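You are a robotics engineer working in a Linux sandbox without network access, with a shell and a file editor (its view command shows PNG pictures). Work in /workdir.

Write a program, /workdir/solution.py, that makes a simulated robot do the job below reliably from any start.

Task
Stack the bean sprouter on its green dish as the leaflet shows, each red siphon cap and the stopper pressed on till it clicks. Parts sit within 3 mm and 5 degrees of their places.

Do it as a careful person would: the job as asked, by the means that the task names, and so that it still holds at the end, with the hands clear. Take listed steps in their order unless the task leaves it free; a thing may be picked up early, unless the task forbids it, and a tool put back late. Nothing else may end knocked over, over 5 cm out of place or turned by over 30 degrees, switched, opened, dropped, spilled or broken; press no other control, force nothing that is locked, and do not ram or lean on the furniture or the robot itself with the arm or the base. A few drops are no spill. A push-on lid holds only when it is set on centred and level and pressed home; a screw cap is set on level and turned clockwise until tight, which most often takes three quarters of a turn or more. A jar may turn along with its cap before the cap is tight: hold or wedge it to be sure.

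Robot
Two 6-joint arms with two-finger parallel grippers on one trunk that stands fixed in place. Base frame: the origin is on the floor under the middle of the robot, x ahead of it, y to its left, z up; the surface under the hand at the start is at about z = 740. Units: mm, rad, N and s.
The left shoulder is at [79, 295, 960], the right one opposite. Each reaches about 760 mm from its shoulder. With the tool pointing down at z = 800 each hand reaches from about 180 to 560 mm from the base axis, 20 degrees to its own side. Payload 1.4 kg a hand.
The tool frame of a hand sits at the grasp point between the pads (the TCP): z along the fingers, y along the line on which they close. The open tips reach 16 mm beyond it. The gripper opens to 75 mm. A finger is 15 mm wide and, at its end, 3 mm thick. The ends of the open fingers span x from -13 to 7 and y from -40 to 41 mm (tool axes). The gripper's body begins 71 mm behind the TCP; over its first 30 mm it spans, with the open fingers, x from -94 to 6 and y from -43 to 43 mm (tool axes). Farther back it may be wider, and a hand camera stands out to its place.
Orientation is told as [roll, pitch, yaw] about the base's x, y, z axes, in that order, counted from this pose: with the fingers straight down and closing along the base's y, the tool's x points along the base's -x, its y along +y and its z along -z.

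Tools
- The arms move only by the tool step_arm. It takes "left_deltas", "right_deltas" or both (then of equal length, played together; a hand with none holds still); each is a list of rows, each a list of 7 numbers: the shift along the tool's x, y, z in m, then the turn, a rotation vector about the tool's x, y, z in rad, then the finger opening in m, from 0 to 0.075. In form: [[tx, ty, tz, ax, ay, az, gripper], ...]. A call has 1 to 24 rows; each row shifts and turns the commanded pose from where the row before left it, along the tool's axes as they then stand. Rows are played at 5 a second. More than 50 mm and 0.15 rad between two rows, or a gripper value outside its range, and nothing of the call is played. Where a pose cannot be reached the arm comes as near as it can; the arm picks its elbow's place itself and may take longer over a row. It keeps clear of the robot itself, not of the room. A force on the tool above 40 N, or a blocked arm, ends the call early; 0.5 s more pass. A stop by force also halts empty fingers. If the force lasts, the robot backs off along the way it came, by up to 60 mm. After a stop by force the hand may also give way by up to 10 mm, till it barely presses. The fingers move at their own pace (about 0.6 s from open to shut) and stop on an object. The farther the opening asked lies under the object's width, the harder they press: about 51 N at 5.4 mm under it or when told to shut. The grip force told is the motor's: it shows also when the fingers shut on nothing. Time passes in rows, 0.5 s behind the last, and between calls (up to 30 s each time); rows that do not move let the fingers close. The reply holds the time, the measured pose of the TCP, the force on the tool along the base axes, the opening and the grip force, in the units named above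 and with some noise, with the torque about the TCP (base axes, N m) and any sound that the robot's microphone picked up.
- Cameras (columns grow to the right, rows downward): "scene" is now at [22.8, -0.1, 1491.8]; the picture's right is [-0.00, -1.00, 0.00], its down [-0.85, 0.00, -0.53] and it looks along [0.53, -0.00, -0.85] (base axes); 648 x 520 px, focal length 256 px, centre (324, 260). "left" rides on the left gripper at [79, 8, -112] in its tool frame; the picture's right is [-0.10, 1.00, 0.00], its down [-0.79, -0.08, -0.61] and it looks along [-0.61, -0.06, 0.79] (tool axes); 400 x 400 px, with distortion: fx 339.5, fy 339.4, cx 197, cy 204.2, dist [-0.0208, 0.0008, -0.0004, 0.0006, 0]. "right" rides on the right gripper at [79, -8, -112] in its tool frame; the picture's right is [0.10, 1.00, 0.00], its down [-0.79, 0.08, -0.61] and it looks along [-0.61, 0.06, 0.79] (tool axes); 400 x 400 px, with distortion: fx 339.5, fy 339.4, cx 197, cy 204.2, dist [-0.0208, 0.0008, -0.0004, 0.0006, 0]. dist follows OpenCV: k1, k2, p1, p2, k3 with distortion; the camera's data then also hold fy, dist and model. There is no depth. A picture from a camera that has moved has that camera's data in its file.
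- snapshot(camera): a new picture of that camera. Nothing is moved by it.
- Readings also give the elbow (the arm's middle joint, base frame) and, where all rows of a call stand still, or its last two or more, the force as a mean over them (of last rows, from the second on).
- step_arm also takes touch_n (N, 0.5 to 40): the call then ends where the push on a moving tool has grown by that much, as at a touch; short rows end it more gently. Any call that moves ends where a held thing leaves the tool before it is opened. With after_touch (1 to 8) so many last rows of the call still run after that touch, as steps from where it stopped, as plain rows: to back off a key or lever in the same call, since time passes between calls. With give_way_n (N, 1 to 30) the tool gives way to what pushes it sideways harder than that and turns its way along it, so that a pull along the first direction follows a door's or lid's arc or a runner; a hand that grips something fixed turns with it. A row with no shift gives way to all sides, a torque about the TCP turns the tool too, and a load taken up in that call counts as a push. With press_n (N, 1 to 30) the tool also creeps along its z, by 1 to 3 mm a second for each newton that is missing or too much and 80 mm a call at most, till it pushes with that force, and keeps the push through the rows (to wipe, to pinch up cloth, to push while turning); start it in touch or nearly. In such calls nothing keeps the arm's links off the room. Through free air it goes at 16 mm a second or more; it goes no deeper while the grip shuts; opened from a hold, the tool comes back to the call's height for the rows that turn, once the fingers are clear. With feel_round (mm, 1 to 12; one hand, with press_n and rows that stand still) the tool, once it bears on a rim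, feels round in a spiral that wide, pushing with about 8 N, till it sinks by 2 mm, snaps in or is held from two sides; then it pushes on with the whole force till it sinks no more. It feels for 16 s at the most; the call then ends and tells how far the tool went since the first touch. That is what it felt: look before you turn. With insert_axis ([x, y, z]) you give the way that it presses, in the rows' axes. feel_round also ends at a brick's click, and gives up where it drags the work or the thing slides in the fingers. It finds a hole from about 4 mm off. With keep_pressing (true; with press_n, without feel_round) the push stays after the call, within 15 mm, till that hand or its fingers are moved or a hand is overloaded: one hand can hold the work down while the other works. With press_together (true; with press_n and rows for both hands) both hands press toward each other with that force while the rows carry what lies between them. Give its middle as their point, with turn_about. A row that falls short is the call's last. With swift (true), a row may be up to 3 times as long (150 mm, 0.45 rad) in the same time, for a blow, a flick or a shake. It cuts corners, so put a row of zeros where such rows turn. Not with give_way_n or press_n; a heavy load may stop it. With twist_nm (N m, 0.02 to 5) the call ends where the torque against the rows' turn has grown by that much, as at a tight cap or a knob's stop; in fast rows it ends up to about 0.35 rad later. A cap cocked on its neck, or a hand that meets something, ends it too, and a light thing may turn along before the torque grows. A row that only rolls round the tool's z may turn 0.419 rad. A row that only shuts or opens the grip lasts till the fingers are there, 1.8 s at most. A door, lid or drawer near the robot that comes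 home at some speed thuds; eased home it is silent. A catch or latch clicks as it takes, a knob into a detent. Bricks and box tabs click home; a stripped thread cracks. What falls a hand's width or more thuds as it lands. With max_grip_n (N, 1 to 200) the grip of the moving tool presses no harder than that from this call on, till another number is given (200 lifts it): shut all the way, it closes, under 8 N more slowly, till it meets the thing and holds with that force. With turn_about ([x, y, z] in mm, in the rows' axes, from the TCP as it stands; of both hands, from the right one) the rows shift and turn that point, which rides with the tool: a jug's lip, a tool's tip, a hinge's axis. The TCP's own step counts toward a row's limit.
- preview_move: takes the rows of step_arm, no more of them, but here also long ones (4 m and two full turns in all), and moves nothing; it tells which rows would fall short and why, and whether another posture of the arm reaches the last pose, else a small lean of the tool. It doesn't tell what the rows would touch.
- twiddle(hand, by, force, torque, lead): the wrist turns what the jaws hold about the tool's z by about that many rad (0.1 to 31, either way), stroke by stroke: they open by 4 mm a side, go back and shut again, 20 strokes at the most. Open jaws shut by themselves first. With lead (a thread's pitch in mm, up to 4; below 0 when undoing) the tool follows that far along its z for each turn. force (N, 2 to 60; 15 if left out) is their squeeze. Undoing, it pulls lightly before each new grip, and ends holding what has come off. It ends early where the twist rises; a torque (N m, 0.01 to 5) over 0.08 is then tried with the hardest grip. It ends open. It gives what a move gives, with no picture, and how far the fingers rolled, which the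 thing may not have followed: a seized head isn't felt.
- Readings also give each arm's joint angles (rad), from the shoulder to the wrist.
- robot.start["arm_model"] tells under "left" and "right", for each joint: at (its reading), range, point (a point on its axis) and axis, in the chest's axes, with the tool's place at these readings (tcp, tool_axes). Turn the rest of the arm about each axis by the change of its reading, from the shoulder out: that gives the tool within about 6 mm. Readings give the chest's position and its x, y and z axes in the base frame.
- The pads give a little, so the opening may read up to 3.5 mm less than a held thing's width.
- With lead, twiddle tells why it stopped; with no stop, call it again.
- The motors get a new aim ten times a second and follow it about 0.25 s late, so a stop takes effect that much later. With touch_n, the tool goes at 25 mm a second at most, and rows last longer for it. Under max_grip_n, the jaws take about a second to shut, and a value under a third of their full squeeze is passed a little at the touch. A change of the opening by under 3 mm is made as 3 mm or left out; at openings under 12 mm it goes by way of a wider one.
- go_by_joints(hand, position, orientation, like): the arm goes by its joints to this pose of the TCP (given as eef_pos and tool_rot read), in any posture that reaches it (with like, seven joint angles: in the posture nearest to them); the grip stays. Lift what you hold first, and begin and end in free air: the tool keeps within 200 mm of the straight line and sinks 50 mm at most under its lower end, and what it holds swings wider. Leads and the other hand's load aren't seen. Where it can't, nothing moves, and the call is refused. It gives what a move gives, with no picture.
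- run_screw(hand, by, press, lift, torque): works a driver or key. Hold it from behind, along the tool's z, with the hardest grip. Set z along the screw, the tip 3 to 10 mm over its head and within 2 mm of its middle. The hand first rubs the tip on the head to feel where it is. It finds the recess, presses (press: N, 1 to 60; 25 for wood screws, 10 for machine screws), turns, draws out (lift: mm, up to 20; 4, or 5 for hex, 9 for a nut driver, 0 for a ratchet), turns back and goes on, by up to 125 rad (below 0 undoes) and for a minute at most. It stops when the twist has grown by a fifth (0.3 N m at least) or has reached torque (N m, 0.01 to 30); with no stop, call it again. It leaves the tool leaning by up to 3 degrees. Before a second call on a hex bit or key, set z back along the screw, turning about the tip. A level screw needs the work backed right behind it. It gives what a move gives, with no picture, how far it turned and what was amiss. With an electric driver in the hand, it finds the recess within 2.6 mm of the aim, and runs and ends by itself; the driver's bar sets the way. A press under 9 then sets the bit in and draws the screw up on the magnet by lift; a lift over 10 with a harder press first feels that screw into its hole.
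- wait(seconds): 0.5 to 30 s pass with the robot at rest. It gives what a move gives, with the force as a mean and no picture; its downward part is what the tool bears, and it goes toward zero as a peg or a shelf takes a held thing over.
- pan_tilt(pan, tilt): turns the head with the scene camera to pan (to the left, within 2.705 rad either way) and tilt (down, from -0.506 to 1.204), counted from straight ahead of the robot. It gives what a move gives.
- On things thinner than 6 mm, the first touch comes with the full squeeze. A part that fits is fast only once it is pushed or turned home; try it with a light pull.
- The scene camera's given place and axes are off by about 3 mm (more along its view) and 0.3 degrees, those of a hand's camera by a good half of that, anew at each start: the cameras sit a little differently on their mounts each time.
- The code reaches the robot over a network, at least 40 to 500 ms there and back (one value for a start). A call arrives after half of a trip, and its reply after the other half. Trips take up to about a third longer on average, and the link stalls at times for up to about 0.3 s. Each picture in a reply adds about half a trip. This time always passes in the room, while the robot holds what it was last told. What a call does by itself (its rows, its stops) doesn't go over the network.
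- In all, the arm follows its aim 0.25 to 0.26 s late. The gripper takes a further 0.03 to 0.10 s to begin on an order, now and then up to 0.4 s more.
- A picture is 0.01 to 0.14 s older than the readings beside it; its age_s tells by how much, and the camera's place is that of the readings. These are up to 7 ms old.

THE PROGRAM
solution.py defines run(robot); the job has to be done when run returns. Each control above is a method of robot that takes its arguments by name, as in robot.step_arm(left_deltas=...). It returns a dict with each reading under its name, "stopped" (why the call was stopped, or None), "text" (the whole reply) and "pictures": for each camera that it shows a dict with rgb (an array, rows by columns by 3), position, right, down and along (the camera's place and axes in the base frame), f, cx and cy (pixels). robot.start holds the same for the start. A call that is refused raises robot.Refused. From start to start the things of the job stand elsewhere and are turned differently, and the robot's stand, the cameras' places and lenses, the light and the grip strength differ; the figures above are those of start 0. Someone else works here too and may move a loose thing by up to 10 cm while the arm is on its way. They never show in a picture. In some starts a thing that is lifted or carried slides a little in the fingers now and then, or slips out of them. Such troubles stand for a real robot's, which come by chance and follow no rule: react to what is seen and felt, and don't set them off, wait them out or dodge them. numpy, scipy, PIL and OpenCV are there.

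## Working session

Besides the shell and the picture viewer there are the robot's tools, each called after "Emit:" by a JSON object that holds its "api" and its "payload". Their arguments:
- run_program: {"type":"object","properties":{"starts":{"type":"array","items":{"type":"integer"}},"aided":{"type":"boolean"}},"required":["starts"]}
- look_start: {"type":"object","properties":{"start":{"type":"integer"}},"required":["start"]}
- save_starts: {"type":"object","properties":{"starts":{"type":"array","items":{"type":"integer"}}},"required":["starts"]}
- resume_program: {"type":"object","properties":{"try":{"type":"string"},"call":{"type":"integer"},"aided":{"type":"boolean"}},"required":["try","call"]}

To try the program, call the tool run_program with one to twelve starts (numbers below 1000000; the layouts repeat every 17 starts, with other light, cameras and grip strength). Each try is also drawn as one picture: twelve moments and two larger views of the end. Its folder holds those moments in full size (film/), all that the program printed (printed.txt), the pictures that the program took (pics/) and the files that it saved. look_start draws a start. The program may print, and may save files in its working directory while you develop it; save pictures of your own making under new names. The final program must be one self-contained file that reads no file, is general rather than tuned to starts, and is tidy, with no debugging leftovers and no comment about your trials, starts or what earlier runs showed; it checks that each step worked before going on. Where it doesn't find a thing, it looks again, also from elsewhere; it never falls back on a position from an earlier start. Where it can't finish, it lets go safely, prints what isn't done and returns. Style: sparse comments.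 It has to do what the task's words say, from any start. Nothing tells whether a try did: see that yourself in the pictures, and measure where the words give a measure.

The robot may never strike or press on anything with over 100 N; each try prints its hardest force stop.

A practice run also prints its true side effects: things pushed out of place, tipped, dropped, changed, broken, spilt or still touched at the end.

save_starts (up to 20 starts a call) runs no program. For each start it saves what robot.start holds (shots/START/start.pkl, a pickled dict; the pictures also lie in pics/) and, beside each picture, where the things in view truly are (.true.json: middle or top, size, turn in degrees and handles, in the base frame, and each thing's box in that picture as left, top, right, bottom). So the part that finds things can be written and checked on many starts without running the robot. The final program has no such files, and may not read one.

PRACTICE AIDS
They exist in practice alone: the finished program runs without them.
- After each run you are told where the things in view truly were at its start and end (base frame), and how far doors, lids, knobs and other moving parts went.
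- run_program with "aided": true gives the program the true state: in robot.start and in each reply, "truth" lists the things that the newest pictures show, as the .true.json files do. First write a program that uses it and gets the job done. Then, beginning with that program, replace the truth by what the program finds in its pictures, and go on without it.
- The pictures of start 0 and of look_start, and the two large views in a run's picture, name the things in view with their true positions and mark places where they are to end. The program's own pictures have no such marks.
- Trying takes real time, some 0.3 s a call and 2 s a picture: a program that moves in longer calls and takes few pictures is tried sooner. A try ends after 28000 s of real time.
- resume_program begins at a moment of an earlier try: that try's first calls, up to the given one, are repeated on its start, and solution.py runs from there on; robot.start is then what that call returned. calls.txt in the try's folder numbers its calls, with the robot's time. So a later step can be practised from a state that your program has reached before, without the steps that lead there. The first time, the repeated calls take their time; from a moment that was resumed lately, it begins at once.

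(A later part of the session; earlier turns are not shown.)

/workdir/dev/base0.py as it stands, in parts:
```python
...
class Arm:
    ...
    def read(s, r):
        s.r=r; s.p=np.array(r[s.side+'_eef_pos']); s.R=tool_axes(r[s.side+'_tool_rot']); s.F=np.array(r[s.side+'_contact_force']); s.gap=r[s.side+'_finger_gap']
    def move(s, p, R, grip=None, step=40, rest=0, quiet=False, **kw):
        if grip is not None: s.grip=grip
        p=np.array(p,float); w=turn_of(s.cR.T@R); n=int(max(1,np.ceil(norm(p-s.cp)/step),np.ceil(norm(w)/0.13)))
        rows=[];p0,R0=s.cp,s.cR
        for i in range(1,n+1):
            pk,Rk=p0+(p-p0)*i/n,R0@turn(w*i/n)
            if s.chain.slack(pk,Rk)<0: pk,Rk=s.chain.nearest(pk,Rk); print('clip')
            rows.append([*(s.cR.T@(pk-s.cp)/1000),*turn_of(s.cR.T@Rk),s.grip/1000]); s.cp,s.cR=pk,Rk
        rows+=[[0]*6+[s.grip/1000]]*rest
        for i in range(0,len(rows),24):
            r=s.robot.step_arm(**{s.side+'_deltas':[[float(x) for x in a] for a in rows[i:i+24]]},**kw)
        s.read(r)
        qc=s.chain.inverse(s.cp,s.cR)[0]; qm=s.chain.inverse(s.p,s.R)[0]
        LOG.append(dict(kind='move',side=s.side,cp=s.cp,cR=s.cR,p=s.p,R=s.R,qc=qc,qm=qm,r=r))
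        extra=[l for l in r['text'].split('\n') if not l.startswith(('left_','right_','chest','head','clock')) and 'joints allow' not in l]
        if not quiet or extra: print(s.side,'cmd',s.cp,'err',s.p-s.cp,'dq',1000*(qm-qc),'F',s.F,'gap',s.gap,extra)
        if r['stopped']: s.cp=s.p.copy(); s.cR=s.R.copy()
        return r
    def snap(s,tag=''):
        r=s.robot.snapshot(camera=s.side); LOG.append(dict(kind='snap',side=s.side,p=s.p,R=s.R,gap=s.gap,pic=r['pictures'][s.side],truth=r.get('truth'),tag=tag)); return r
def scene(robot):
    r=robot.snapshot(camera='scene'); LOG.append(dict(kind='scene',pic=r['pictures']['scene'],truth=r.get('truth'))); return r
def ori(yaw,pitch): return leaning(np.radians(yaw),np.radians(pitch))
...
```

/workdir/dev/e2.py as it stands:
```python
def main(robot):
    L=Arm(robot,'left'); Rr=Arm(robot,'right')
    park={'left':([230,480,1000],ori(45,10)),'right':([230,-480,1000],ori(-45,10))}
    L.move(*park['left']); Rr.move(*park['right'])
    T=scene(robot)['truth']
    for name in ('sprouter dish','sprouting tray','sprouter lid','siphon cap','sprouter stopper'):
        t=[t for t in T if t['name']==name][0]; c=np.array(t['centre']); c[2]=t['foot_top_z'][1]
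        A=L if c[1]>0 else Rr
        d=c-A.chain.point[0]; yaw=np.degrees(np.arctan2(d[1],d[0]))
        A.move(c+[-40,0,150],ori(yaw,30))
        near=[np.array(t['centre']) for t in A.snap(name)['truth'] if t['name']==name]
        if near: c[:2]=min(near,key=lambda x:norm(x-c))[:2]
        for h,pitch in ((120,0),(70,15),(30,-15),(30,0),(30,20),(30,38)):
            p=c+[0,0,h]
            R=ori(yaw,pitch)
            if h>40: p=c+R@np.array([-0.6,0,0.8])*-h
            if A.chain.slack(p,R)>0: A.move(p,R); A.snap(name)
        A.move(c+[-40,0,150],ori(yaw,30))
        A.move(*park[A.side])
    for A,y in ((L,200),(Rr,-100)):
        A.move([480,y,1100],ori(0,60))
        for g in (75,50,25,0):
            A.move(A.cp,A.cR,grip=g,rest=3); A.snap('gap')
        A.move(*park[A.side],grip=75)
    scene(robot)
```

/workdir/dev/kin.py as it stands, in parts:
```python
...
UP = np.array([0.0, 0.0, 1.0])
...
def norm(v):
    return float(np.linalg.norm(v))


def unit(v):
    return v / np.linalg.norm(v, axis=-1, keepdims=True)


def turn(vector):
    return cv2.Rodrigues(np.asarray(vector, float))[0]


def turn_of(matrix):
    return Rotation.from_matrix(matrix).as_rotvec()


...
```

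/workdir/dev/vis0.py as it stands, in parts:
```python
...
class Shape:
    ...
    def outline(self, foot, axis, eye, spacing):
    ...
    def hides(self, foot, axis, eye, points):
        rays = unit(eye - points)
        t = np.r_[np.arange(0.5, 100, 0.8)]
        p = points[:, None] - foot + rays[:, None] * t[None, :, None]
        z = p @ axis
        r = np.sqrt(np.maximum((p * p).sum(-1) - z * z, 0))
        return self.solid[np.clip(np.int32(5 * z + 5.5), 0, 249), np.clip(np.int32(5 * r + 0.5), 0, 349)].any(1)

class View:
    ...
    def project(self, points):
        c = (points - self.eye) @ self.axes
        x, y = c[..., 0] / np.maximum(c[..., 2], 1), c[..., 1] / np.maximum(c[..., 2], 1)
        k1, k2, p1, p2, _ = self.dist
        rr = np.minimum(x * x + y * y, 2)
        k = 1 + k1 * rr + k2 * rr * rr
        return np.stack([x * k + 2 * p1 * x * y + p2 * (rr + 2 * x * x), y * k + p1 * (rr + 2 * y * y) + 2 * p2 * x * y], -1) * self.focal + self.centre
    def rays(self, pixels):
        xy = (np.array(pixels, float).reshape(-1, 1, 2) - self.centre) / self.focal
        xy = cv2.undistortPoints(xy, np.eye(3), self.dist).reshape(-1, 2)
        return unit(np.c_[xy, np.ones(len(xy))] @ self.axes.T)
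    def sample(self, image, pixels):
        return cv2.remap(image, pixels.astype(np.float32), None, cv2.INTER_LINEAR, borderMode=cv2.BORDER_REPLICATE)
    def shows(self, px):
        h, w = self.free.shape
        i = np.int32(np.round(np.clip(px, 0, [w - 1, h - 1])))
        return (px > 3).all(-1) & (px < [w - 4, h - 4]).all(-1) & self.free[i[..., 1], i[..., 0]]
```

```bash
cd /workdir/dev && cat >> vis0.py <<'E'

FINGER = np.array([[-65.7, 2.2, -55.8], [-7.9, 0, 14.9], [6.6, 0.5, 16.9], [5.6, 3.2, 12.0], [5.9, 7.3, -12.2], [6.7, 24.4, -55.2]])
def mask_hand(view,p,R,gap):
    m=np.zeros(view.free.shape,np.uint8)
    for s in (-1,1):
        Q=(np.vstack([FINGER,[7,27,-68],[-60,0,-80]])+[0,gap/2,0])*[1,s,1]
        cv2.fillPoly(m,[np.int32(np.round(view.project(p+Q@R.T)))],1)
    m[305:]=1
    view.free=cv2.dilate(m,cv2.getStructuringElement(cv2.MORPH_ELLIPSE,(19,19)))==0

TRAY=Shape([(0,0),(61,0),(62,4),(66,4),(66,44),(64.5,44),(63,42),(63,6),(4.5,6),(4.5,24),(0,24)],[(66,44),(66,4)],[(66,6,42)])
DISH=Shape([(0,0),(66,0),(66,40),(64.5,40),(63,38),(63,3),(0,3)],[(66,40),(66,0)],[(66,2,38)])
LID=Shape([(7,0),(62,0),(62,4),(66,4),(66,7),(17,14),(15,16),(15,26),(9,26),(7,24)],[(66,4),(66,7),(15,26)],[(15,17,25)])
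CAP=Shape([(0,0),(9,0),(9,21),(7,23),(0,23)],[(9,0),(7,23)],[(9,1,20)])
STOPPER=Shape([(0,0),(5,0),(7,2),(7,10),(12,10),(12,23),(11,24),(0,24)],[(12,10),(11.5,24)],[(12,11,22)])
SH={'sprouter dish':DISH,'sprouting tray':TRAY,'sprouter lid':LID,'siphon cap':CAP,'sprouter stopper':STOPPER}

def visible(view,shape,foot,axis,px=3):
    P,T,ids=shape.outline(foot,axis,view.eye,px*norm(foot-view.eye)/view.focal[0])
    keep=~shape.hides(foot,axis,view.eye,P); P,T,ids=P[keep],T[keep],ids[keep]
    u=view.project(P); n=unit(view.project(P+0.2*T)-u)[:,::-1]*[1,-1]
    return P,u,n,ids

def search(view,shape,foot,axis,reach):
    P,u,n,_=visible(view,shape,foot,axis,5 if shape.radius>30 else 2)
    t=cv2.GaussianBlur(view.tones,(0,0),1.0)
    gx,gy=cv2.Sobel(t,cv2.CV_32F,1,0)/8,cv2.Sobel(t,cv2.CV_32F,0,1)/8
    b=np.int32(np.round(np.arctan2(n[:,1],n[:,0])/np.pi*12))%12
    pad=reach+1; S=np.zeros((2*reach+1,)*2); h,w=view.free.shape
    tot=np.sqrt((gx*gx+gy*gy).sum(2))+1e-3
    for k in range(12):
        g=np.linalg.norm(gx*np.cos(k*np.pi/12)+gy*np.sin(k*np.pi/12),axis=2)
        m=((g/tot)**12*g/(g+6)*view.free).astype(np.float32)
        m=np.pad(cv2.GaussianBlur(cv2.dilate(m,np.ones((3,3))),(0,0),2 if shape.radius>30 else 1),2*pad)
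        for x,y in np.int32(np.round(u[b==k])):
            if -pad<=x<w+pad and -pad<=y<h+pad: S+=m[y+2*pad-reach:y+2*pad+reach+1,x+2*pad-reach:x+2*pad+reach+1]
    dy,dx=np.array(np.unravel_index(S.argmax(),S.shape))-reach
    c=foot+axis*shape.height/2; a=unit(c-view.eye); b=view.rays(view.project(c)+[dx,dy])[0]
    Q=turn(np.cross(a,b))
    return view.eye+Q@(foot-view.eye),Q@axis

def edges(view,u,n,reach):
    s=np.arange(-reach-1,reach+1.01,.5); px=u[:,None]+n[:,None]*s[None,:,None]
    pr=view.sample(view.tones,px); g=np.linalg.norm(pr[:,2:]-pr[:,:-2],axis=2)*view.shows(px[:,1:-1]); s=s[2:-2]
    a,b,c=g[:,:-2],g[:,1:-1],g[:,2:]
    peak=(b>=a)&(b>c)&(a>0)&(c>0)
    j=(np.sqrt(b)*peak*np.exp(-(s/reach)**2)).argmax(1); i=np.arange(len(u))
    a,b,c=a[i,j],b[i,j],c[i,j]
    off=s[j]+0.25*(a-c)/np.minimum(a-2*b+c,-1e-6)*peak[i,j]
    return off, peak[i,j]*b*b/(b*b+64)*view.shows(u)

def fit(view,shape,foot,axis,tilt=0.1,reaches=(12,10,8,6,4,3,2,2),pos=20):
    f0,a0=foot,axis
    for reach in reaches:
        P,u,n,ids=visible(view,shape,foot,axis,3 if shape.radius>30 else 1.5)
        off,w=edges(view,u,n,reach)
        e1=unit(np.cross(axis,[1,0,0.01])); e2=np.cross(axis,e1)
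        J=np.array([((view.project(P+0.1*d)-u)*n).sum(1)/0.1 for d in np.eye(3)]+[((view.project(P+np.cross(e,P-foot)*1e-3)-u)*n).sum(1)/1e-3 for e in (e1,e2)]).T
        pr=np.array([1/pos]*3+[1/tilt]*2)**2; back=np.cross(axis,a0); x0=np.r_[f0-foot,back@e1,back@e2]
        x=np.zeros(5)
        for sc in (1,.5,.3,.25):
            ww=w/(1+((off-J@x)/(sc*reach))**2)**2/(0.5*reach)**2
            H=J.T@(J*ww[:,None])+np.diag(pr); x=np.linalg.solve(H,J.T@(ww*off)+pr*x0)
        foot=foot+x[:3]; axis=turn(x[3]*e1+x[4]*e2)@axis
    res=off-J@x; vis=view.shows(u)
    return dict(foot=foot,axis=axis,q=((np.abs(res)<1)&(w>0.2)).sum()/max(1,vis.sum()),sd=np.sqrt(np.diag(np.linalg.inv(H))),u=u+n*(J@x)[:,None],res=res,w=w,ids=ids,vis=vis)

def draw(view,fits,sc=1.0):
    im=cv2.resize(view.rgb[...,::-1],None,fx=sc,fy=sc,interpolation=cv2.INTER_CUBIC)
    for f in fits:
        for u,r,w,v in zip(f['u'],f['res'],f['w'],f['vis']):
            if v: cv2.circle(im,tuple(np.int32(np.round((u+.5)*sc-.5))),1,(255,0,0) if abs(r)<1 and w>.2 else (0,255,255),-1)
    return im
def mont(a,cols,fn='/workdir/m0.png'):
    a=list(a)
    while len(a)%cols: a.append(a[0]*0)
    cv2.imwrite(fn,np.vstack([np.hstack(a[i:i+cols]) for i in range(0,len(a),cols)]))
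E
cat > t6.py <<'E'
from vis0 import *
import pickle,time
np.set_printoptions(suppress=True, precision=2, linewidth=200)
ims=[];FITS=[]
for run in ('004_start9','004_start13'):
    for e in pickle.load(open(f'../runs/{run}/log.pkl','rb')):
        if e['kind']!='snap' or e['tag']=='gap': continue
        v=View(e['pic']); mask_hand(v,e['p'],e['R'],e['gap'])
        ts=[t for t in e['truth'] if t['name']==e['tag']]
        if not ts: continue
        t=min(ts,key=lambda t:norm(v.project(np.array(t['centre']))-[200,170]))
        foot=np.array([*t['centre'][:2],740.]); sh=SH[e['tag']]
        if norm(v.project(foot+20*UP)-[200,170])>130: continue
        t0=time.time()
        f=fit(v,sh,*search(v,sh,foot,UP,50),tilt=.1 if sh.radius>30 else .03,reaches=(12,10,8,6,4,3,2,2) if sh.radius>30 else (5,4,3,2,2))
        E=turn(np.cross(f['axis'],UP)); tcp=foot+E@(e['p']-f['foot'])
        print(run[4:],e['side'],e['tag'][-7:],'tilt(tool)',np.degrees(e['R'].T@turn_of(E)),'tcp err',tcp-e['p'],'q%.2f'%f['q'],f['sd']*[1,1,1,57,57],'%.2f'%(time.time()-t0))
        ims.append(draw(v,[f])[:310]); FITS.append((e,f))
pickle.dump(FITS,open('fits.pkl','wb'))
mont(ims[:25],5)
E
python3 t6.py
```

```text
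start9 left er dish tilt(tool) [-1.86 -0.01  0.01] tcp err [ 3.55 -0.97  2.18] q0.80 [0.41 0.28 0.53 0.3  0.3 ] 0.17
start9 left er dish tilt(tool) [-1.86  0.16  0.48] tcp err [2.73 1.29 1.39] q0.77 [0.25 0.18 0.25 0.14 0.17] 0.17
start9 left er dish tilt(tool) [-2.26 -0.21  0.  ] tcp err [ 2.99 -0.77  0.32] q0.99 [0.14 0.12 0.19 0.26 0.26] 0.17
start9 left er dish tilt(tool) [-0.79  1.08  0.28] tcp err [2.08 3.33 2.52] q0.75 [0.12 0.12 0.15 0.15 0.2 ] 0.18
start9 left er dish tilt(tool) [-1.3   0.52  0.99] tcp err [ 0.55  0.66 -0.04] q0.96 [0.11 0.09 0.08 0.08 0.08] 0.18
start9 left ng tray tilt(tool) [-0.69 -0.71  0.4 ] tcp err [-8.21  6.9   2.02] q0.90 [1.38 0.28 0.76 0.29 0.38] 0.15
start9 left ng tray tilt(tool) [-1.12 -2.56  0.  ] tcp err [-3.97  3.55  0.56] q0.86 [0.26 0.17 0.38 0.23 0.49] 0.16
start9 left ng tray tilt(tool) [-1.22 -1.28  0.32] tcp err [-2.98  3.39  1.32] q0.88 [0.2  0.13 0.23 0.14 0.24] 0.16
start9 left ng tray tilt(tool) [-1.78 -0.74 -0.47] tcp err [3.82 1.53 1.65] q0.99 [0.15 0.18 0.18 0.31 0.4 ] 0.16
start9 left ng tray tilt(tool) [-1.75 -0.09 -0.02] tcp err [1.81 1.69 2.95] q0.98 [0.1  0.11 0.15 0.19 0.21] 0.17
start9 left ng tray tilt(tool) [-1.47 -0.28  0.52] tcp err [0.09 2.18 2.81] q0.99 [0.1  0.07 0.11 0.12 0.12] 0.17
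start9 left ng tray tilt(tool) [-0.9   0.17  0.69] tcp err [-12.01   6.39   4.01] q0.91 [2.09 0.52 0.49 0.21 0.23] 0.15
start9 right ter lid tilt(tool) [-0.12  2.1   0.  ] tcp err [-0.63 -2.31  0.44] q0.77 [0.36 0.24 0.68 0.41 0.33] 0.16
start9 right ter lid tilt(tool) [ 0.03  2.86 -0.01] tcp err [-1.41 -3.79 -3.43] q0.70 [0.26 0.16 0.32 0.19 0.2 ] 0.17
start9 right ter lid tilt(tool) [-0.79  1.66 -0.21] tcp err [ 4.45 -5.08  1.68] q0.84 [0.08 0.09 0.17 0.28 0.4 ] 0.17
start9 right ter lid tilt(tool) [-0.67  2.53 -0.01] tcp err [ 1.78 -6.42 -0.29] q0.81 [0.05 0.06 0.18 0.21 0.24] 0.17
start9 right ter lid tilt(tool) [ 0.06  2.7  -0.02] tcp err [-0.36 -6.1  -5.4 ] q0.72 [0.07 0.06 0.13 0.14 0.15] 0.18
start9 right ter lid tilt(tool) [ 0.58  2.92 -0.45] tcp err [  0.24  -5.4  -10.59] q0.73 [0.08 0.06 0.08 0.09 0.09] 0.19
start9 right hon cap tilt(tool) [-0.03  1.94 -0.  ] tcp err [ 11.32   3.18 -20.07] q0.76 [1.23 1.   2.4  1.29 1.14] 0.12
start9 right hon cap tilt(tool) [ 0.78  4.12 -0.2 ] tcp err [ 11.04   1.48 -12.64] q0.86 [1.   0.86 1.09 1.05 0.93] 0.12
start9 right hon cap tilt(tool) [ 1.24  5.04 -0.46] tcp err [ 11.07  -1.44 -14.55] q0.84 [0.47 0.47 0.69 0.68 0.58] 0.13
start9 right hon cap tilt(tool) [ 1.13  4.97 -0.87] tcp err [ 12.3   -0.39 -14.81] q0.76 [0.67 0.62 0.38 0.64 0.58] 0.13
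start9 right stopper tilt(tool) [ 0.61  0.26 -0.  ] tcp err [  5.7   -2.48 -14.35] q0.93 [0.78 0.98 1.55 1.14 1.15] 0.12
start9 right stopper tilt(tool) [ 1.36  0.17 -0.36] tcp err [  6.97  -3.75 -12.12] q0.84 [0.74 0.95 0.79 1.03 1.13] 0.12
start9 right stopper tilt(tool) [1.5  1.88 0.39] tcp err [  8.72  -5.05 -10.4 ] q0.78 [0.25 0.29 0.96 0.89 1.19] 0.13
start9 right stopper tilt(tool) [0.34 0.3  0.  ] tcp err [ 8.07 -7.86 -8.82] q0.87 [0.27 0.39 0.71 0.71 0.81] 0.13
start9 right stopper tilt(tool) [ 0.15  1.35 -0.06] tcp err [  9.03  -7.65 -10.14] q0.89 [0.36 0.51 0.46 0.61 0.55] 0.13
start9 right stopper tilt(tool) [ 0.5   2.32 -0.4 ] tcp err [  9.19  -6.41 -11.18] q0.86 [0.42 0.6  0.3  0.52 0.46] 0.13
start13 left er dish tilt(tool) [-1.97  0.48  0.01] tcp err [ 0.72 -1.57 -0.99] q0.79 [0.38 0.33 0.52 0.29 0.3 ] 0.16
start13 left er dish tilt(tool) [-1.88  0.55  0.48] tcp err [ 0.02 -0.65 -2.32] q0.82 [0.22 0.17 0.22 0.13 0.15] 0.17
start13 left er dish tilt(tool) [-1.88  0.82  0.68] tcp err [ 0.21 -1.   -2.23] q0.97 [0.09 0.1  0.12 0.13 0.14] 0.18
start13 left er dish tilt(tool) [-1.31  0.69  1.01] tcp err [-0.27 -0.36 -3.07] q0.97 [0.08 0.08 0.07 0.06 0.07] 0.18
start13 left ng tray tilt(tool) [-1.26 -0.71  0.74] tcp err [-8.93  4.54 -3.69] q0.93 [0.95 0.27 0.61 0.26 0.36] 0.15
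start13 left ng tray tilt(tool) [-1.59 -2.02 -0.  ] tcp err [-5.84  0.96 -2.87] q0.88 [0.25 0.17 0.36 0.23 0.46] 0.16
start13 left ng tray tilt(tool) [-1.71 -1.02  0.45] tcp err [-4.18  0.71 -2.42] q0.88 [0.19 0.12 0.21 0.12 0.21] 0.17
start13 left ng tray tilt(tool) [-1.58 -0.2  -0.41] tcp err [ 1.47 -0.31 -0.24] q1.00 [0.15 0.18 0.18 0.33 0.42] 0.18
start13 left ng tray tilt(tool) [-1.73  0.21 -0.01] tcp err [-0.39  0.38 -0.18] q0.98 [0.1  0.11 0.14 0.19 0.22] 0.19
start13 left ng tray tilt(tool) [-1.46  0.23  0.52] tcp err [-1.15  1.25 -0.67] q0.97 [0.1  0.07 0.1  0.11 0.12] 0.19
start13 left ng tray tilt(tool) [-0.88  0.21  0.68] tcp err [-6.71  2.84 -2.09] q0.68 [1.12 0.36 0.37 0.19 0.34] 0.17
start13 right ter lid tilt(tool) [ 2.83 -0.64 -0.01] tcp err [-0.55  3.97  3.85] q0.80 [0.28 0.18 0.6  0.37 0.33] 0.18
start13 right ter lid tilt(tool) [ 3.   -0.53 -0.8 ] tcp err [-1.87  0.89  3.75] q0.71 [0.2  0.13 0.28 0.17 0.19] 0.19
start13 right ter lid tilt(tool) [ 2.06 -1.35  0.55] tcp err [ 2.95  0.63 -1.06] q0.84 [0.07 0.09 0.15 0.25 0.35] 0.20
start13 right ter lid tilt(tool) [ 2.62 -0.9   0.02] tcp err [ 0.83 -0.59  1.11] q0.78 [0.06 0.07 0.17 0.22 0.23] 0.20
start13 right ter lid tilt(tool) [ 2.99 -0.8  -1.07] tcp err [-1.11 -2.1   2.64] q0.75 [0.08 0.07 0.14 0.17 0.15] 0.20
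start13 right ter lid tilt(tool) [ 2.85 -0.5  -2.17] tcp err [-2.58 -2.88  3.31] q0.76 [0.09 0.08 0.1  0.11 0.11] 0.20
start13 left hon cap tilt(tool) [-2.22  0.9   0.01] tcp err [ 11.29  -8.95 -21.16] q0.82 [0.85 1.32 2.47 1.03 1.33] 0.14
start13 left hon cap tilt(tool) [-2.03  2.57  0.53] tcp err [ 10.77  -7.8  -12.57] q0.88 [0.71 1.02 1.11 0.8  0.92] 0.14
start13 left hon cap tilt(tool) [-3.41  0.82 -0.88] tcp err [ 4.17  1.39 -9.82] q0.51 [0.24 0.57 1.86 0.91 1.22] 0.14
start13 left hon cap tilt(tool) [-3.05  2.2  -0.02] tcp err [  7.8   -5.61 -22.09] q0.91 [0.21 0.38 0.98 0.5  0.54] 0.14
start13 left hon cap tilt(tool) [-1.91  3.27  0.67] tcp err [  8.71  -5.83 -14.61] q0.79 [0.35 0.48 0.64 0.56 0.64] 0.14
start13 left hon cap tilt(tool) [-1.49  1.61  1.14] tcp err [ 10.63  -6.95 -11.04] q0.76 [0.51 0.77 0.42 0.59 0.7 ] 0.14
start13 right stopper tilt(tool) [-0.84 -0.66  0.24] tcp err [ 7.42  5.74 -6.07] q0.85 [1.1  0.61 0.94 1.11 0.92] 0.14
start13 right stopper tilt(tool) [ 1.36 -1.65 -1.05] tcp err [ 1.07  3.68 -1.1 ] q0.75 [0.67 0.42 0.37 0.71 0.74] 0.14
```

View /workdir/m0.png

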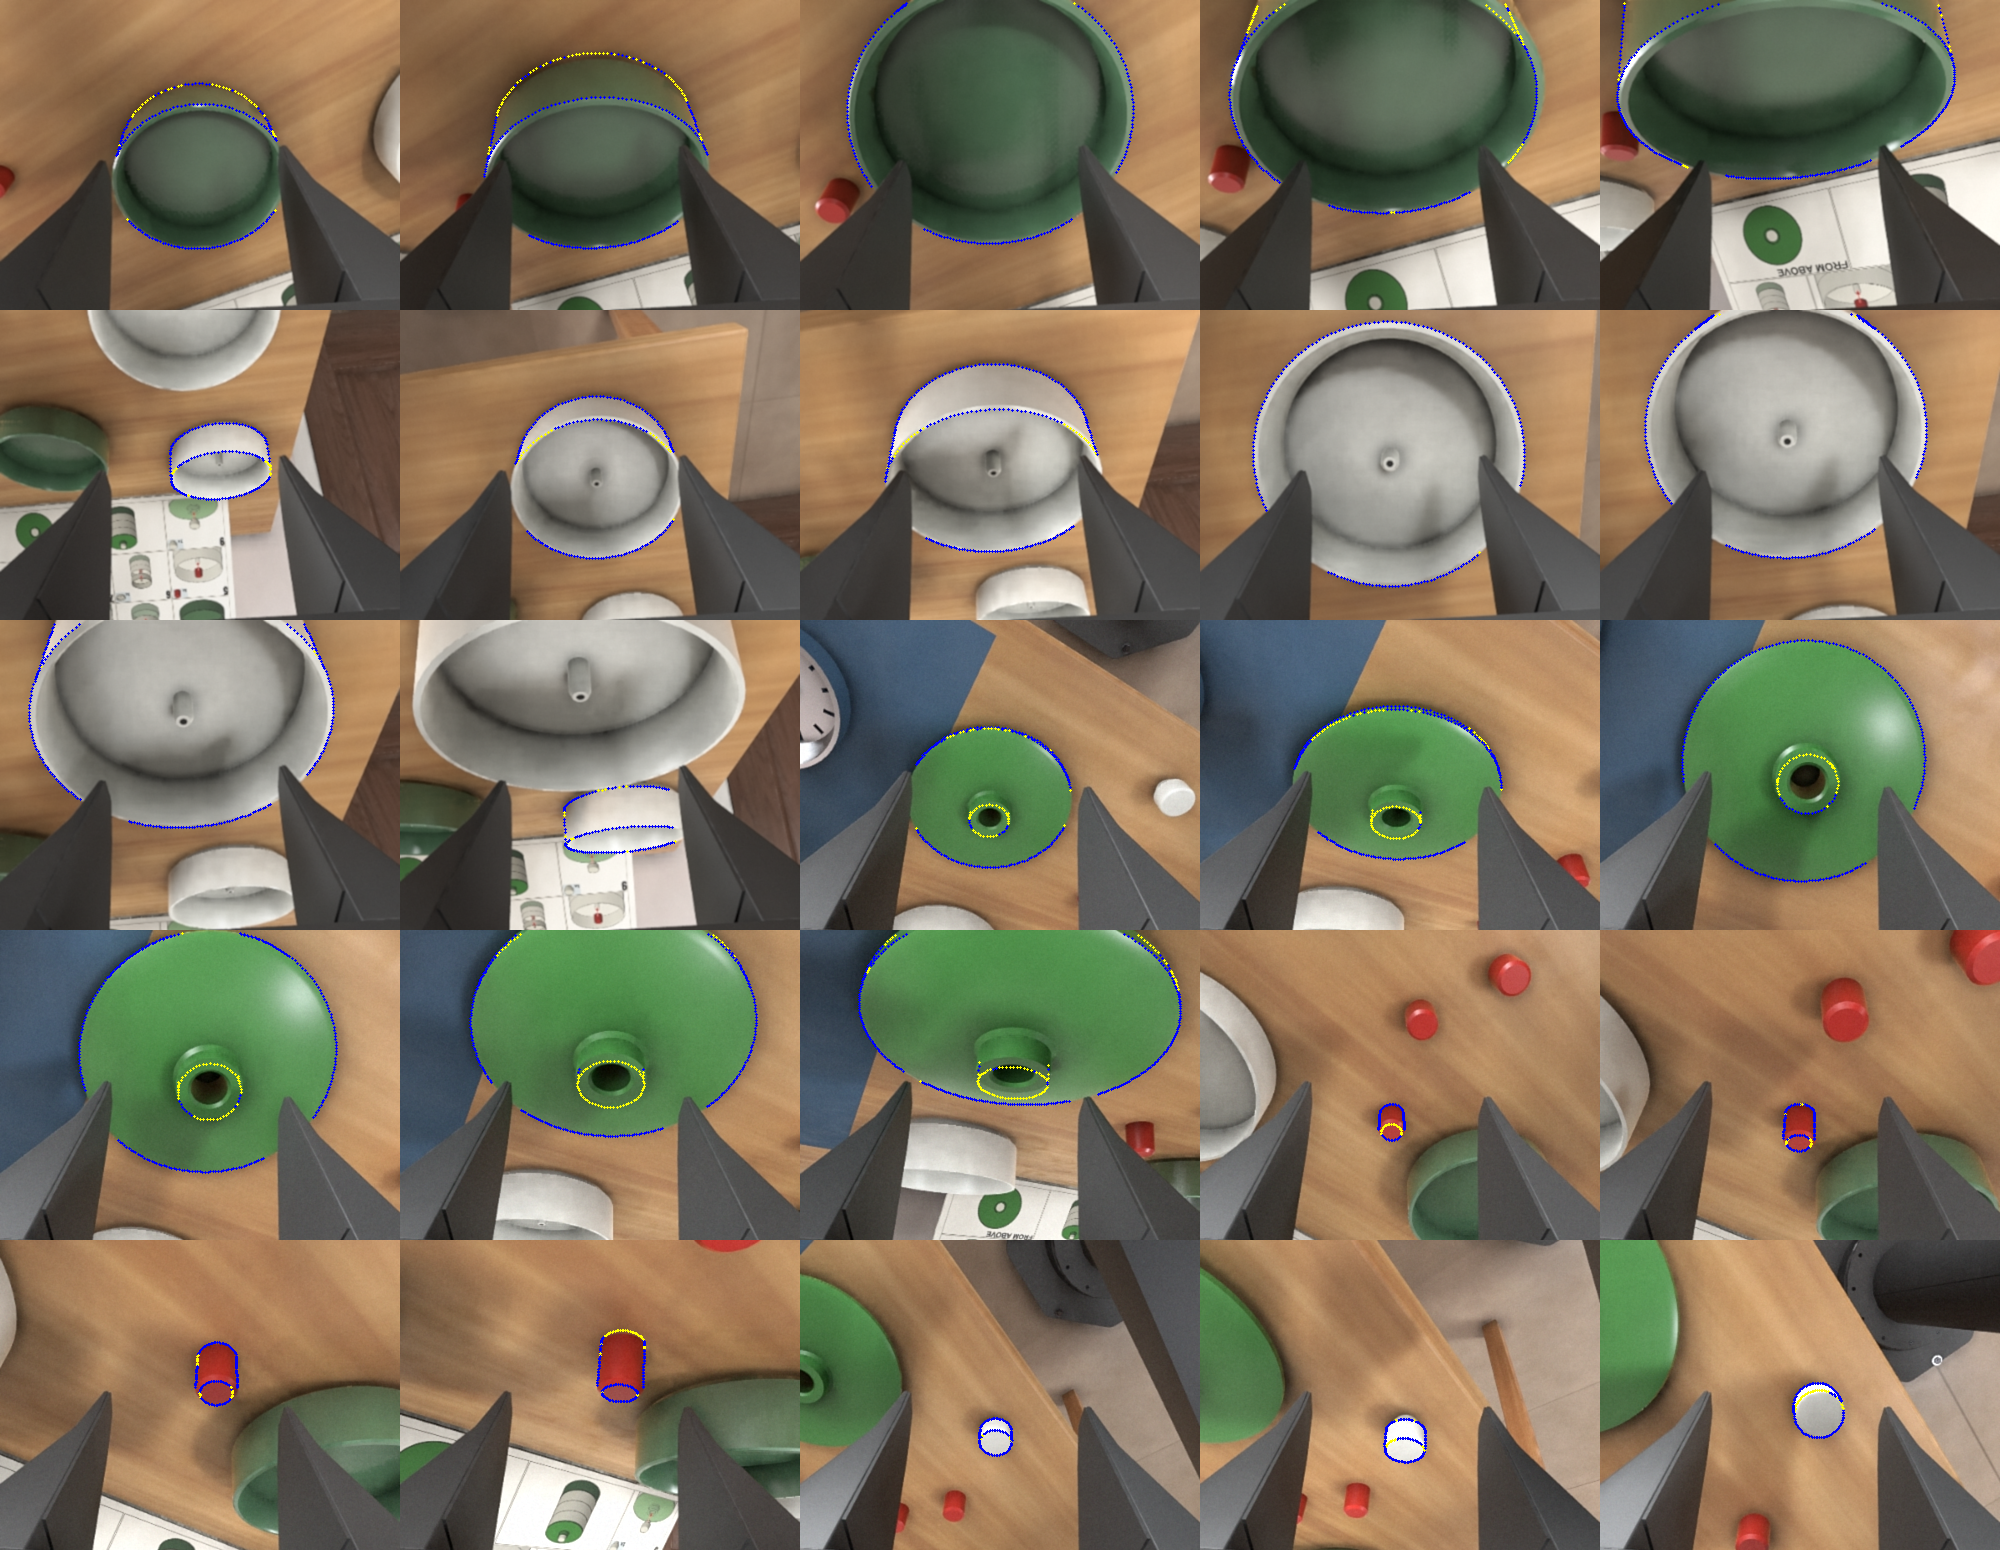

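```bash
cd /workdir/dev && python3 - <<'E'
s=open('base0.py').read()
s=s.replace("""a] for a in rows[i:i+24]]},**kw)
""","""a] for a in rows[i:i+24]]},**kw)
            if 'out of reach' in r['text']: print(r['text']); raise RuntimeError('reach')
""")
open('base0.py','w').write(s)
E
cat > e3.py <<'E'
CAP=Shape([(0,0),(10.5,0),(10.5,21),(8.5,23),(0,23)],[(10.5,0),(8.5,23)],[(10.5,1,20)])
STOPPER=Shape([(0,0),(6,0),(8,2),(8,10),(13,10),(13,23),(12,24),(0,24)],[(13,10),(12.5,24)],[(13,11,22)])
SH['siphon cap']=CAP; SH['sprouter stopper']=STOPPER
def see(A,name,foot,axis):
    r=A.snap(name); v=View(r['pictures'][A.side]); mask_hand(v,A.p,A.R,A.gap); sh=SH[name]
    f=fit(v,sh,*search(v,sh,foot,axis,40),tilt=.1 if sh.radius>30 else .03,reaches=(12,10,8,6,4,3,2,2) if sh.radius>30 else (5,4,3,2,2))
    print(name,f['foot'],f['axis'],f['q']); return f['foot'],f['axis']
def main(robot):
    L=Arm(robot,'left'); Rr=Arm(robot,'right')
    park={'left':([260,400,1000],ori(25,10)),'right':([260,-400,1000],ori(-25,10))}
    L.move(*park['left']); Rr.move(*park['right'])
    T=scene(robot)['truth']
    for name,h,off in (('sprouting tray',34,64.5),('siphon cap',20,0),('sprouter lid',32,0),('sprouter stopper',25,0),('sprouter dish',30,64.5)):
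        t=[t for t in T if t['name']==name][0]; c=np.array(t['centre']); c[2]=740
        A,B=(L,Rr) if c[1]>0 else (Rr,L); sg=1 if A is L else -1
        d=c-A.chain.point[0]; yaw=np.degrees(np.arctan2(d[1],d[0]))
        R=ori(yaw,5 if norm(d[:2])<470 else 20)
        A.move(c+[0,0,130],R); A.move(c+[0,0,85],R); c,ax=see(A,name,c,UP)
        R=turn(np.cross(UP,ax))@R
        A.move(c+[0,0,75],R); c,ax=see(A,name,c,ax)
        g=c+ax*h+R[:,1]*off*sg
        A.move(g+ax*40,R,grip=50); c,ax=see(A,name,c,ax)
        g=c+ax*h+R[:,1]*off*sg; g=A.p+turn(np.cross(ax,UP))@(g-A.p)
        A.move(g,R,step=10); see(A,name,c,ax)
        r=A.move(g,R,grip=0,rest=2); print(r[A.side+'_grasp_force']); see(A,name,c,ax)
        r=A.move(g+[0,0,10],R,step=3); A.snap('held')
        if r['stopped']: break
        A.move(g+[0,0,150],R); A.snap('held')
        R2=ori(-25*sg,25); cc=np.array([400,0,1010.])
        A.move(cc+R2[:,1]*off*sg+UP*h,R2); A.snap('held')
        for pitch in (52,66,80):
            RB=ori(55*sg,pitch); B.move(cc+RB@np.array([-.6,0,.8])*(-95 if h>30 or off else -55),RB); B.snap('under')
        B.move(*park[B.side])
        if name=='sprouter dish': g=g+[-60,-40,0]
        A.move(g+[0,0,150],R); A.move(g+[0,0,15],R); A.move(g,R,step=3); A.move(g,R,grip=50,rest=2); A.snap('down'); A.move(g+[0,0,150],R)
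        A.move(*park[A.side],grip=75)
    scene(robot)
E
(cat kin.py; tail -n +2 vis0.py; cat base0.py e3.py) > ../solution.py
```

```text
(no output)
```

Emit:
{"api": "run_program", "payload": {"starts": [8], "aided": true}}

```text
start 8: the program ran to its end; ended at 200 s after 159 calls; force stops 0; side effects: none; picture: runs/005_start8/film.png
truly, at the start (base frame, mm): sprouter dish middle [547.0, 52.0, 760.0], turned -67.0 degrees; sprouting tray middle [302.0, 242.0, 762.0], turned -5.0 degrees; sprouting tray middle [524.0, 246.0, 762.0], turned 26.0 degrees; sprouting tray middle [523.0, -254.0, 762.0], turned 92.0 degrees; sprouter lid middle [344.0, -228.0, 753.0], turned 73.0 degrees; siphon cap middle [300.0, -63.0, 751.0], turned -117.0 degrees; siphon cap middle [411.0, 123.0, 751.0], turned 31.0 degrees; siphon cap middle [341.0, 86.0, 751.0], turned 129.0 degrees; sprouter stopper middle [361.0, -23.0, 752.0], turned 164.0 degrees; squeezer strainer middle [340.0, -400.0, 754.0], turned -90.0 degrees; squeezer cover middle [530.0, -410.0, 777.0], turned -90.0 degrees; lemon cone middle [310.0, -510.0, 765.0], turned -90.0 degrees
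truly, at the end (base frame, mm): sprouter dish middle [481.0, 19.0, 760.0], turned -62.0 degrees; sprouting tray middle [313.0, 240.0, 762.0], turned 6.0 degrees; sprouting tray middle [524.0, 246.0, 762.0], turned 26.0 degrees; sprouting tray middle [523.0, -254.0, 762.0], turned 92.0 degrees; sprouter lid middle [344.0, -229.0, 753.0], turned 73.0 degrees; siphon cap middle [297.0, -62.0, 751.0], turned -116.0 degrees; siphon cap middle [411.0, 123.0, 751.0], turned 31.0 degrees; siphon cap middle [341.0, 86.0, 751.0], turned 129.0 degrees; sprouter stopper middle [360.0, -23.0, 752.0], turned 164.0 degrees; squeezer strainer middle [340.0, -400.0, 754.0], turned -90.0 degrees; lemon cone middle [310.0, -510.0, 765.0], turned -90.0 degrees; squeezer jug middle [430.0, -520.0, 774.0], turned -90.0 degrees; lime cone middle [310.0, -600.0, 757.0], turned -90.0 degrees; squeezer cover middle [530.0, -410.0, 777.0], turned -90.0 degrees
1.32  1.81] dq [ 2.16 -1.99 -3.83  8.33 -4.43 -1.6 ] F [ 9.4 -4.1  0.1] gap 74.8 []
sprouter dish [549.68  47.22 741.98] [-0.02 -0.01  1.  ] 0.9748743718592965
left cmd [577.51 104.01 813.04] err [-4.61 -1.81 -0.84] dq [  8.53 -20.98  43.7  -20.02   9.5    5.17] F [-11.9   4.3  -1.5] gap 49.9 []
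sprouter dish [549.03  48.59 739.34] [-0.02 -0.01  1.  ] 0.852760736196319
left cmd [576.71 105.06 770.27] err [ 0.59 -2.26  7.13] dq [  6.3  -14.84   2.24   3.06  10.46   3.56] F [ 2.9 -1.5  1.5] gap 49.9 []
sprouter dish [557.06  44.24 735.7 ] [-0.06  0.01  1.  ] 0.7258883248730964
left cmd [576.71 105.06 770.27] err [-1.21 -1.06  4.83] dq [  6.06 -11.08   2.37   9.02   9.87  -6.41] F [-3.5  0.7 -0.3] gap 4.6 []
60.5
sprouter dish [551.77  41.29 739.74] [-0.01 -0.01  1.  ] 0.734375
left cmd [576.71 105.06 780.27] err [-0.81  0.04 -4.07] dq [ 4.06  6.42  3.11 -5.24  9.98 -7.52] F [ 3.  -1.6 -2.7] gap 4.6 []
clip
clip
left cmd [563.31 110.14 914.39] err [ -7.61   3.66 -22.29] dq [  6.18  18.61  45.85  -4.16  21.27 -10.6 ] F [-9.   3.  -6.9] gap 4.6 []
left cmd [ 427.26   58.46 1040.  ] err [ -3.16   5.74 -18.4 ] dq [  2.25  22.28  29.55  10.1   18.24 -21.66] F [ 8.  -5.7  1.3] gap 4.6 []
right cmd [ 345.52  -77.8  1011.87] err [-0.22 -3.6  -2.87] dq [-8.8   1.16  2.35 10.37 -0.65  1.96] F [-2.9 -2.8 -2.7] gap 74.5 []
right cmd [346.88 -75.86 988.84] err [ 0.52  1.26 -0.54] dq [  5.57   8.07 -10.28  10.85   5.78  -6.21] F [1.  1.4 2.3] gap 74.5 []
right cmd [351.39 -69.42 967.06] err [-0.69 -0.08  1.24] dq [  0.88  -9.64  -3.61  16.97  -2.13 -10.24] F [-1.4  1.8  4.1] gap 74.5 []
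right cmd [ 260. -400. 1000.] err [-0.5  1.7 -3.1] dq [  3.08 -12.42  22.39 -17.28  -5.31  -6.12] F [-2.3  1.6 -0.9] gap 74.5 []
left cmd [516.71  65.06 920.27] err [-10.51   6.34 -16.27] dq [10.31  5.82 46.41  7.1  34.01 -6.2 ] F [-0.3  0.6 -5.6] gap 4.6 []
left cmd [516.71  65.06 785.27] err [-9.71  7.74 -6.67] dq [ 5.37  6.85  8.   34.37 28.09 -8.98] F [-0.8  0.9 -0.1] gap 4.6 []
left cmd [516.71  65.06 770.27] err [-9.71  7.64  6.43] dq [  1.49 -19.05   2.01  62.2   14.86 -12.67] F [-0.6  1.4  3.5] gap 4.6 []
left cmd [516.71  65.06 770.27] err [-0.21  0.54  4.43] dq [  1.73 -14.53  10.19  -1.21   6.36  -4.81] F [-2.4  2.2  0. ] gap 50.4 []
left cmd [516.71  65.06 920.27] err [-2.71  1.34 -3.27] dq [ 2.55 -8.35 26.64 -9.89  5.62 -6.86] F [-5.6  4.8 -3.4] gap 50.4 []
left cmd [ 260.  400. 1000.] err [ 3.7 -0.2 -1.8] dq [12.61 12.89 -3.42 -8.07  8.63  9.13] F [ 0.8 -0.8  0. ] gap 75.0 []
```

```bash
cd /workdir/dev; sed -n 1,32p ../runs/005_start8/printed.txt | cut -c1-170; grep -B1 -E '^[0-9.]+$' ../runs/005_start8/printed.txt | grep -o "gap.*\|^[0-9.]*$"; python3 - <<'E'
from vis0 import *
import pickle
L=[e for e in pickle.load(open('../runs/005_start8/log.pkl','rb')) if e['kind']=='snap' and e['tag'] in('held','under')]
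mont([cv2.resize(e['pic']['rgb'][:300,:,::-1],None,fx=.8,fy=.8,interpolation=cv2.INTER_AREA) for e in L],6)
for e in L:
    if e['tag']=='held': print(e['p'],[(t['name'],t['centre'],t['tilt']) for t in e['truth'] if t['foot_top_z'][0]>740 or t['tilt']])
E
```

```text
left cmd [ 260.  400. 1000.] err [-0.3  0.7  1.5] dq [ 1.83 -2.65 -3.8   2.81  6.64 -1.46] F [ 0.9 -1.3 -2.5] gap 75.0 []
right cmd [ 260. -400. 1000.] err [0.3 1.2 0.2] dq [ 8.4   4.12 -4.1   5.42  7.17 11.87] F [ 1.5 -0.9  0.5] gap 75.0 []
left cmd [302. 242. 870.] err [ 1.3 -0.1  4.3] dq [ -2.74 -13.58  -5.01   6.84  -1.47   5.37] F [-0.2  1.1  1.6] gap 75.0 []
left cmd [302. 242. 825.] err [ 0.6 -0.6  3.6] dq [ -0.12 -12.46  -3.03   8.75  -1.53   5.  ] F [-0.4  0.7  2.8] gap 75.0 []
sprouting tray [304.16 239.75 737.38] [-0.   -0.01  1.  ] 0.9795918367346939
left cmd [304.16 239.75 812.38] err [ 0.54 -0.85  2.92] dq [ 1.59 -5.14 -8.21 13.68 -2.08 -1.31] F [-4.2  2.4  1.8] gap 75.0 []
sprouting tray [303.96 240.11 737.95] [-0.   -0.01  1.  ] 0.9803921568627451
left cmd [318.78 301.94 812.65] err [ 0.12 -1.04  0.35] dq [ 8.29 -1.38  0.26 -0.21  8.59  7.35] F [-4.2 -1.6 -1. ] gap 49.9 []
sprouting tray [300.6  241.47 738.16] [ 0.05 -0.02  1.  ] 0.8170731707317073
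left cmd [319.34 302.52 772.74] err [1.36 1.28 3.26] dq [ -1.58 -10.17  -3.95   9.29   4.99  -1.41] F [0.4 0.4 1.2] gap 49.9 []
sprouting tray [300.65 240.64 737.81] [ 0.03 -0.02  1.  ] 0.7710843373493976
left cmd [319.34 302.52 772.74] err [0.36 0.58 1.76] dq [-0.47 -4.75 -2.98  7.44  3.19  1.62] F [-1.3  0.   0. ] gap 4.4 []
59.8
sprouting tray [312.09 237.07 743.01] [-0.01  0.03  1.  ] 1.0
left cmd [319.34 302.52 782.74] err [-2.64  0.88 -1.34] dq [-2.32  4.56  2.32  3.46  1.24 -0.4 ] F [-3.5 -0.7 -0.9] gap 4.4 []
left cmd [319.34 302.52 922.74] err [-2.34 -0.02 -2.04] dq [0.9  2.72 6.44 1.16 1.42 1.81] F [ 0.4  0.1 -3.9] gap 4.4 []
left cmd [ 427.26   58.46 1044.  ] err [-0.96  4.34  1.  ] dq [ -7.35   1.9  -10.18  20.29  -3.26  -9.26] F [ 7.2 -4.8  4.1] gap 4.4 []
right cmd [ 345.52  -77.8  1011.87] err [-1.52 -1.9   0.13] dq [  1.05 -10.34   6.76   2.52   9.87   9.57] F [-2.9 -3.2 -1. ] gap 75.0 []
right cmd [346.88 -75.86 988.84] err [ 1.22  1.86 -1.04] dq [  8.84  12.28 -12.21   9.14  13.3   -1.76] F [2.4 1.6 2.9] gap 75.0 []
right cmd [351.39 -69.42 967.06] err [1.21 0.62 2.94] dq [ 8.44 -9.71 -7.81 15.64 19.68 -3.43] F [-0.3 -0.4  2.4] gap 75.0 []
right cmd [ 260. -400. 1000.] err [0.3 3.5 0.1] dq [14.19 -7.97  6.07 -1.59  1.13  6.77] F [-2.4  2.8 -2.4] gap 75.0 []
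left cmd [319.34 302.52 922.74] err [-0.24 -1.82  2.76] dq [ 10.44   4.48 -14.99  18.6    7.67   9.34] F [ 4.4 -1.6  0.1] gap 4.4 []
left cmd [319.34 302.52 787.74] err [-1.24 -0.72  4.56] dq [  6.83 -21.35   5.27  10.83   7.63   5.98] F [ 0.3 -0.9  2.2] gap 4.4 []
left cmd [319.34 302.52 772.74] err [0.96 0.78 1.96] dq [ 1.66 -5.92 -2.5   5.12  7.58  0.79] F [0.6 0.6 0.9] gap 4.4 []
left cmd [319.34 302.52 772.74] err [-0.04  0.88  1.56] dq [ 1.96 -5.29 -0.68  5.6   8.06 -0.96] F [ 0.5 -0.2  0.6] gap 49.9 []
left cmd [319.34 302.52 922.74] err [-2.44 -0.02 -3.34] dq [ 5.3   2.12 12.49 -5.76  8.29  2.21] F [-0.3  0.9 -2.4] gap 49.9 []
left cmd [ 260.  400. 1000.] err [ 0.9 -2.8 -2.6] dq [14.92 -1.16 11.31 -8.7   4.    5.5 ] F [3.7 0.5 1.7] gap 74.8 []
right cmd [300. -63. 870.] err [ 1.3 -6.4  0.2] dq [-16.1  -12.52  17.16  -4.37  -0.28  -3.18] F [-5.6 -4.7 -1.4] gap 75.0 []
right cmd [300. -63. 825.] err [ 2.3 -4.5  3.6] dq [-13.52 -13.99   4.94   6.32  -0.86  -9.58] F [-0.3  0.7  1.7] gap 75.0 []
siphon cap [299.46 -64.87 734.65] [0.03 0.05 1.  ] 0.8307692307692308
right cmd [299.46 -64.87 809.65] err [ 1.74 -3.43  1.05] dq [-10.14  -2.46  -0.17   6.53  -0.57  -8.14] F [-3.6 -4.9  0.7] gap 75.0 []
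siphon cap [299.57 -63.69 733.71] [0.04 0.06 1.  ] 0.8613138686131386
gap 4.4 []
59.8
gap 19.3 []
60.1
gap 31.7 []
59.9
gap 24.6 []
59.8
gap 4.6 []
60.5
[316.7 303.4 781.4] [('sprouting tray', [310.0, 239.0, 770.0], 2)]
[317.  302.5 920.7] [('sprouting tray', [310.0, 239.0, 909.0], 2)]
[ 426.3   62.8 1045. ] [('sprouting tray', [408.0, 1.0, 1034.0], 18)]
[301.9 -62.8 761.4] [('siphon cap', [297.0, -66.0, 755.0], 1)]
[299.9 -62.9 902.1] [('siphon cap', [294.0, -64.0, 895.0], 1)]
[ 397.4    1.3 1029.5] [('siphon cap', [390.0, 4.0, 1023.0], 22)]
[ 344.  -229.1  778. ] [('sprouter lid', [341.0, -229.0, 759.0], 1)]
[ 345.3 -228.8  918.2] [('sprouter lid', [341.0, -228.0, 898.0], 1)]
[ 396.4   -4.8 1038.7] [('sprouter lid', [398.0, 1.0, 1020.0], 21)]
[354.3 -27.3 768.2] [('sprouter stopper', [356.0, -24.0, 754.0], 2)]
[352.9 -28.  907.7] [('sprouter stopper', [355.0, -24.0, 893.0], 2)]
[3.9810e+02 8.0000e-01 1.0298e+03] [('sprouter stopper', [403.0, 8.0, 1019.0], 19)]
[575.9 105.1 776.2] []
[555.7 113.8 892.1] [('sprouter dish', [531.0, 58.0, 875.0], 4)]
[ 424.1   64.2 1021.6] [('sprouter dish', [400.0, 5.0, 1005.0], 1)]
```

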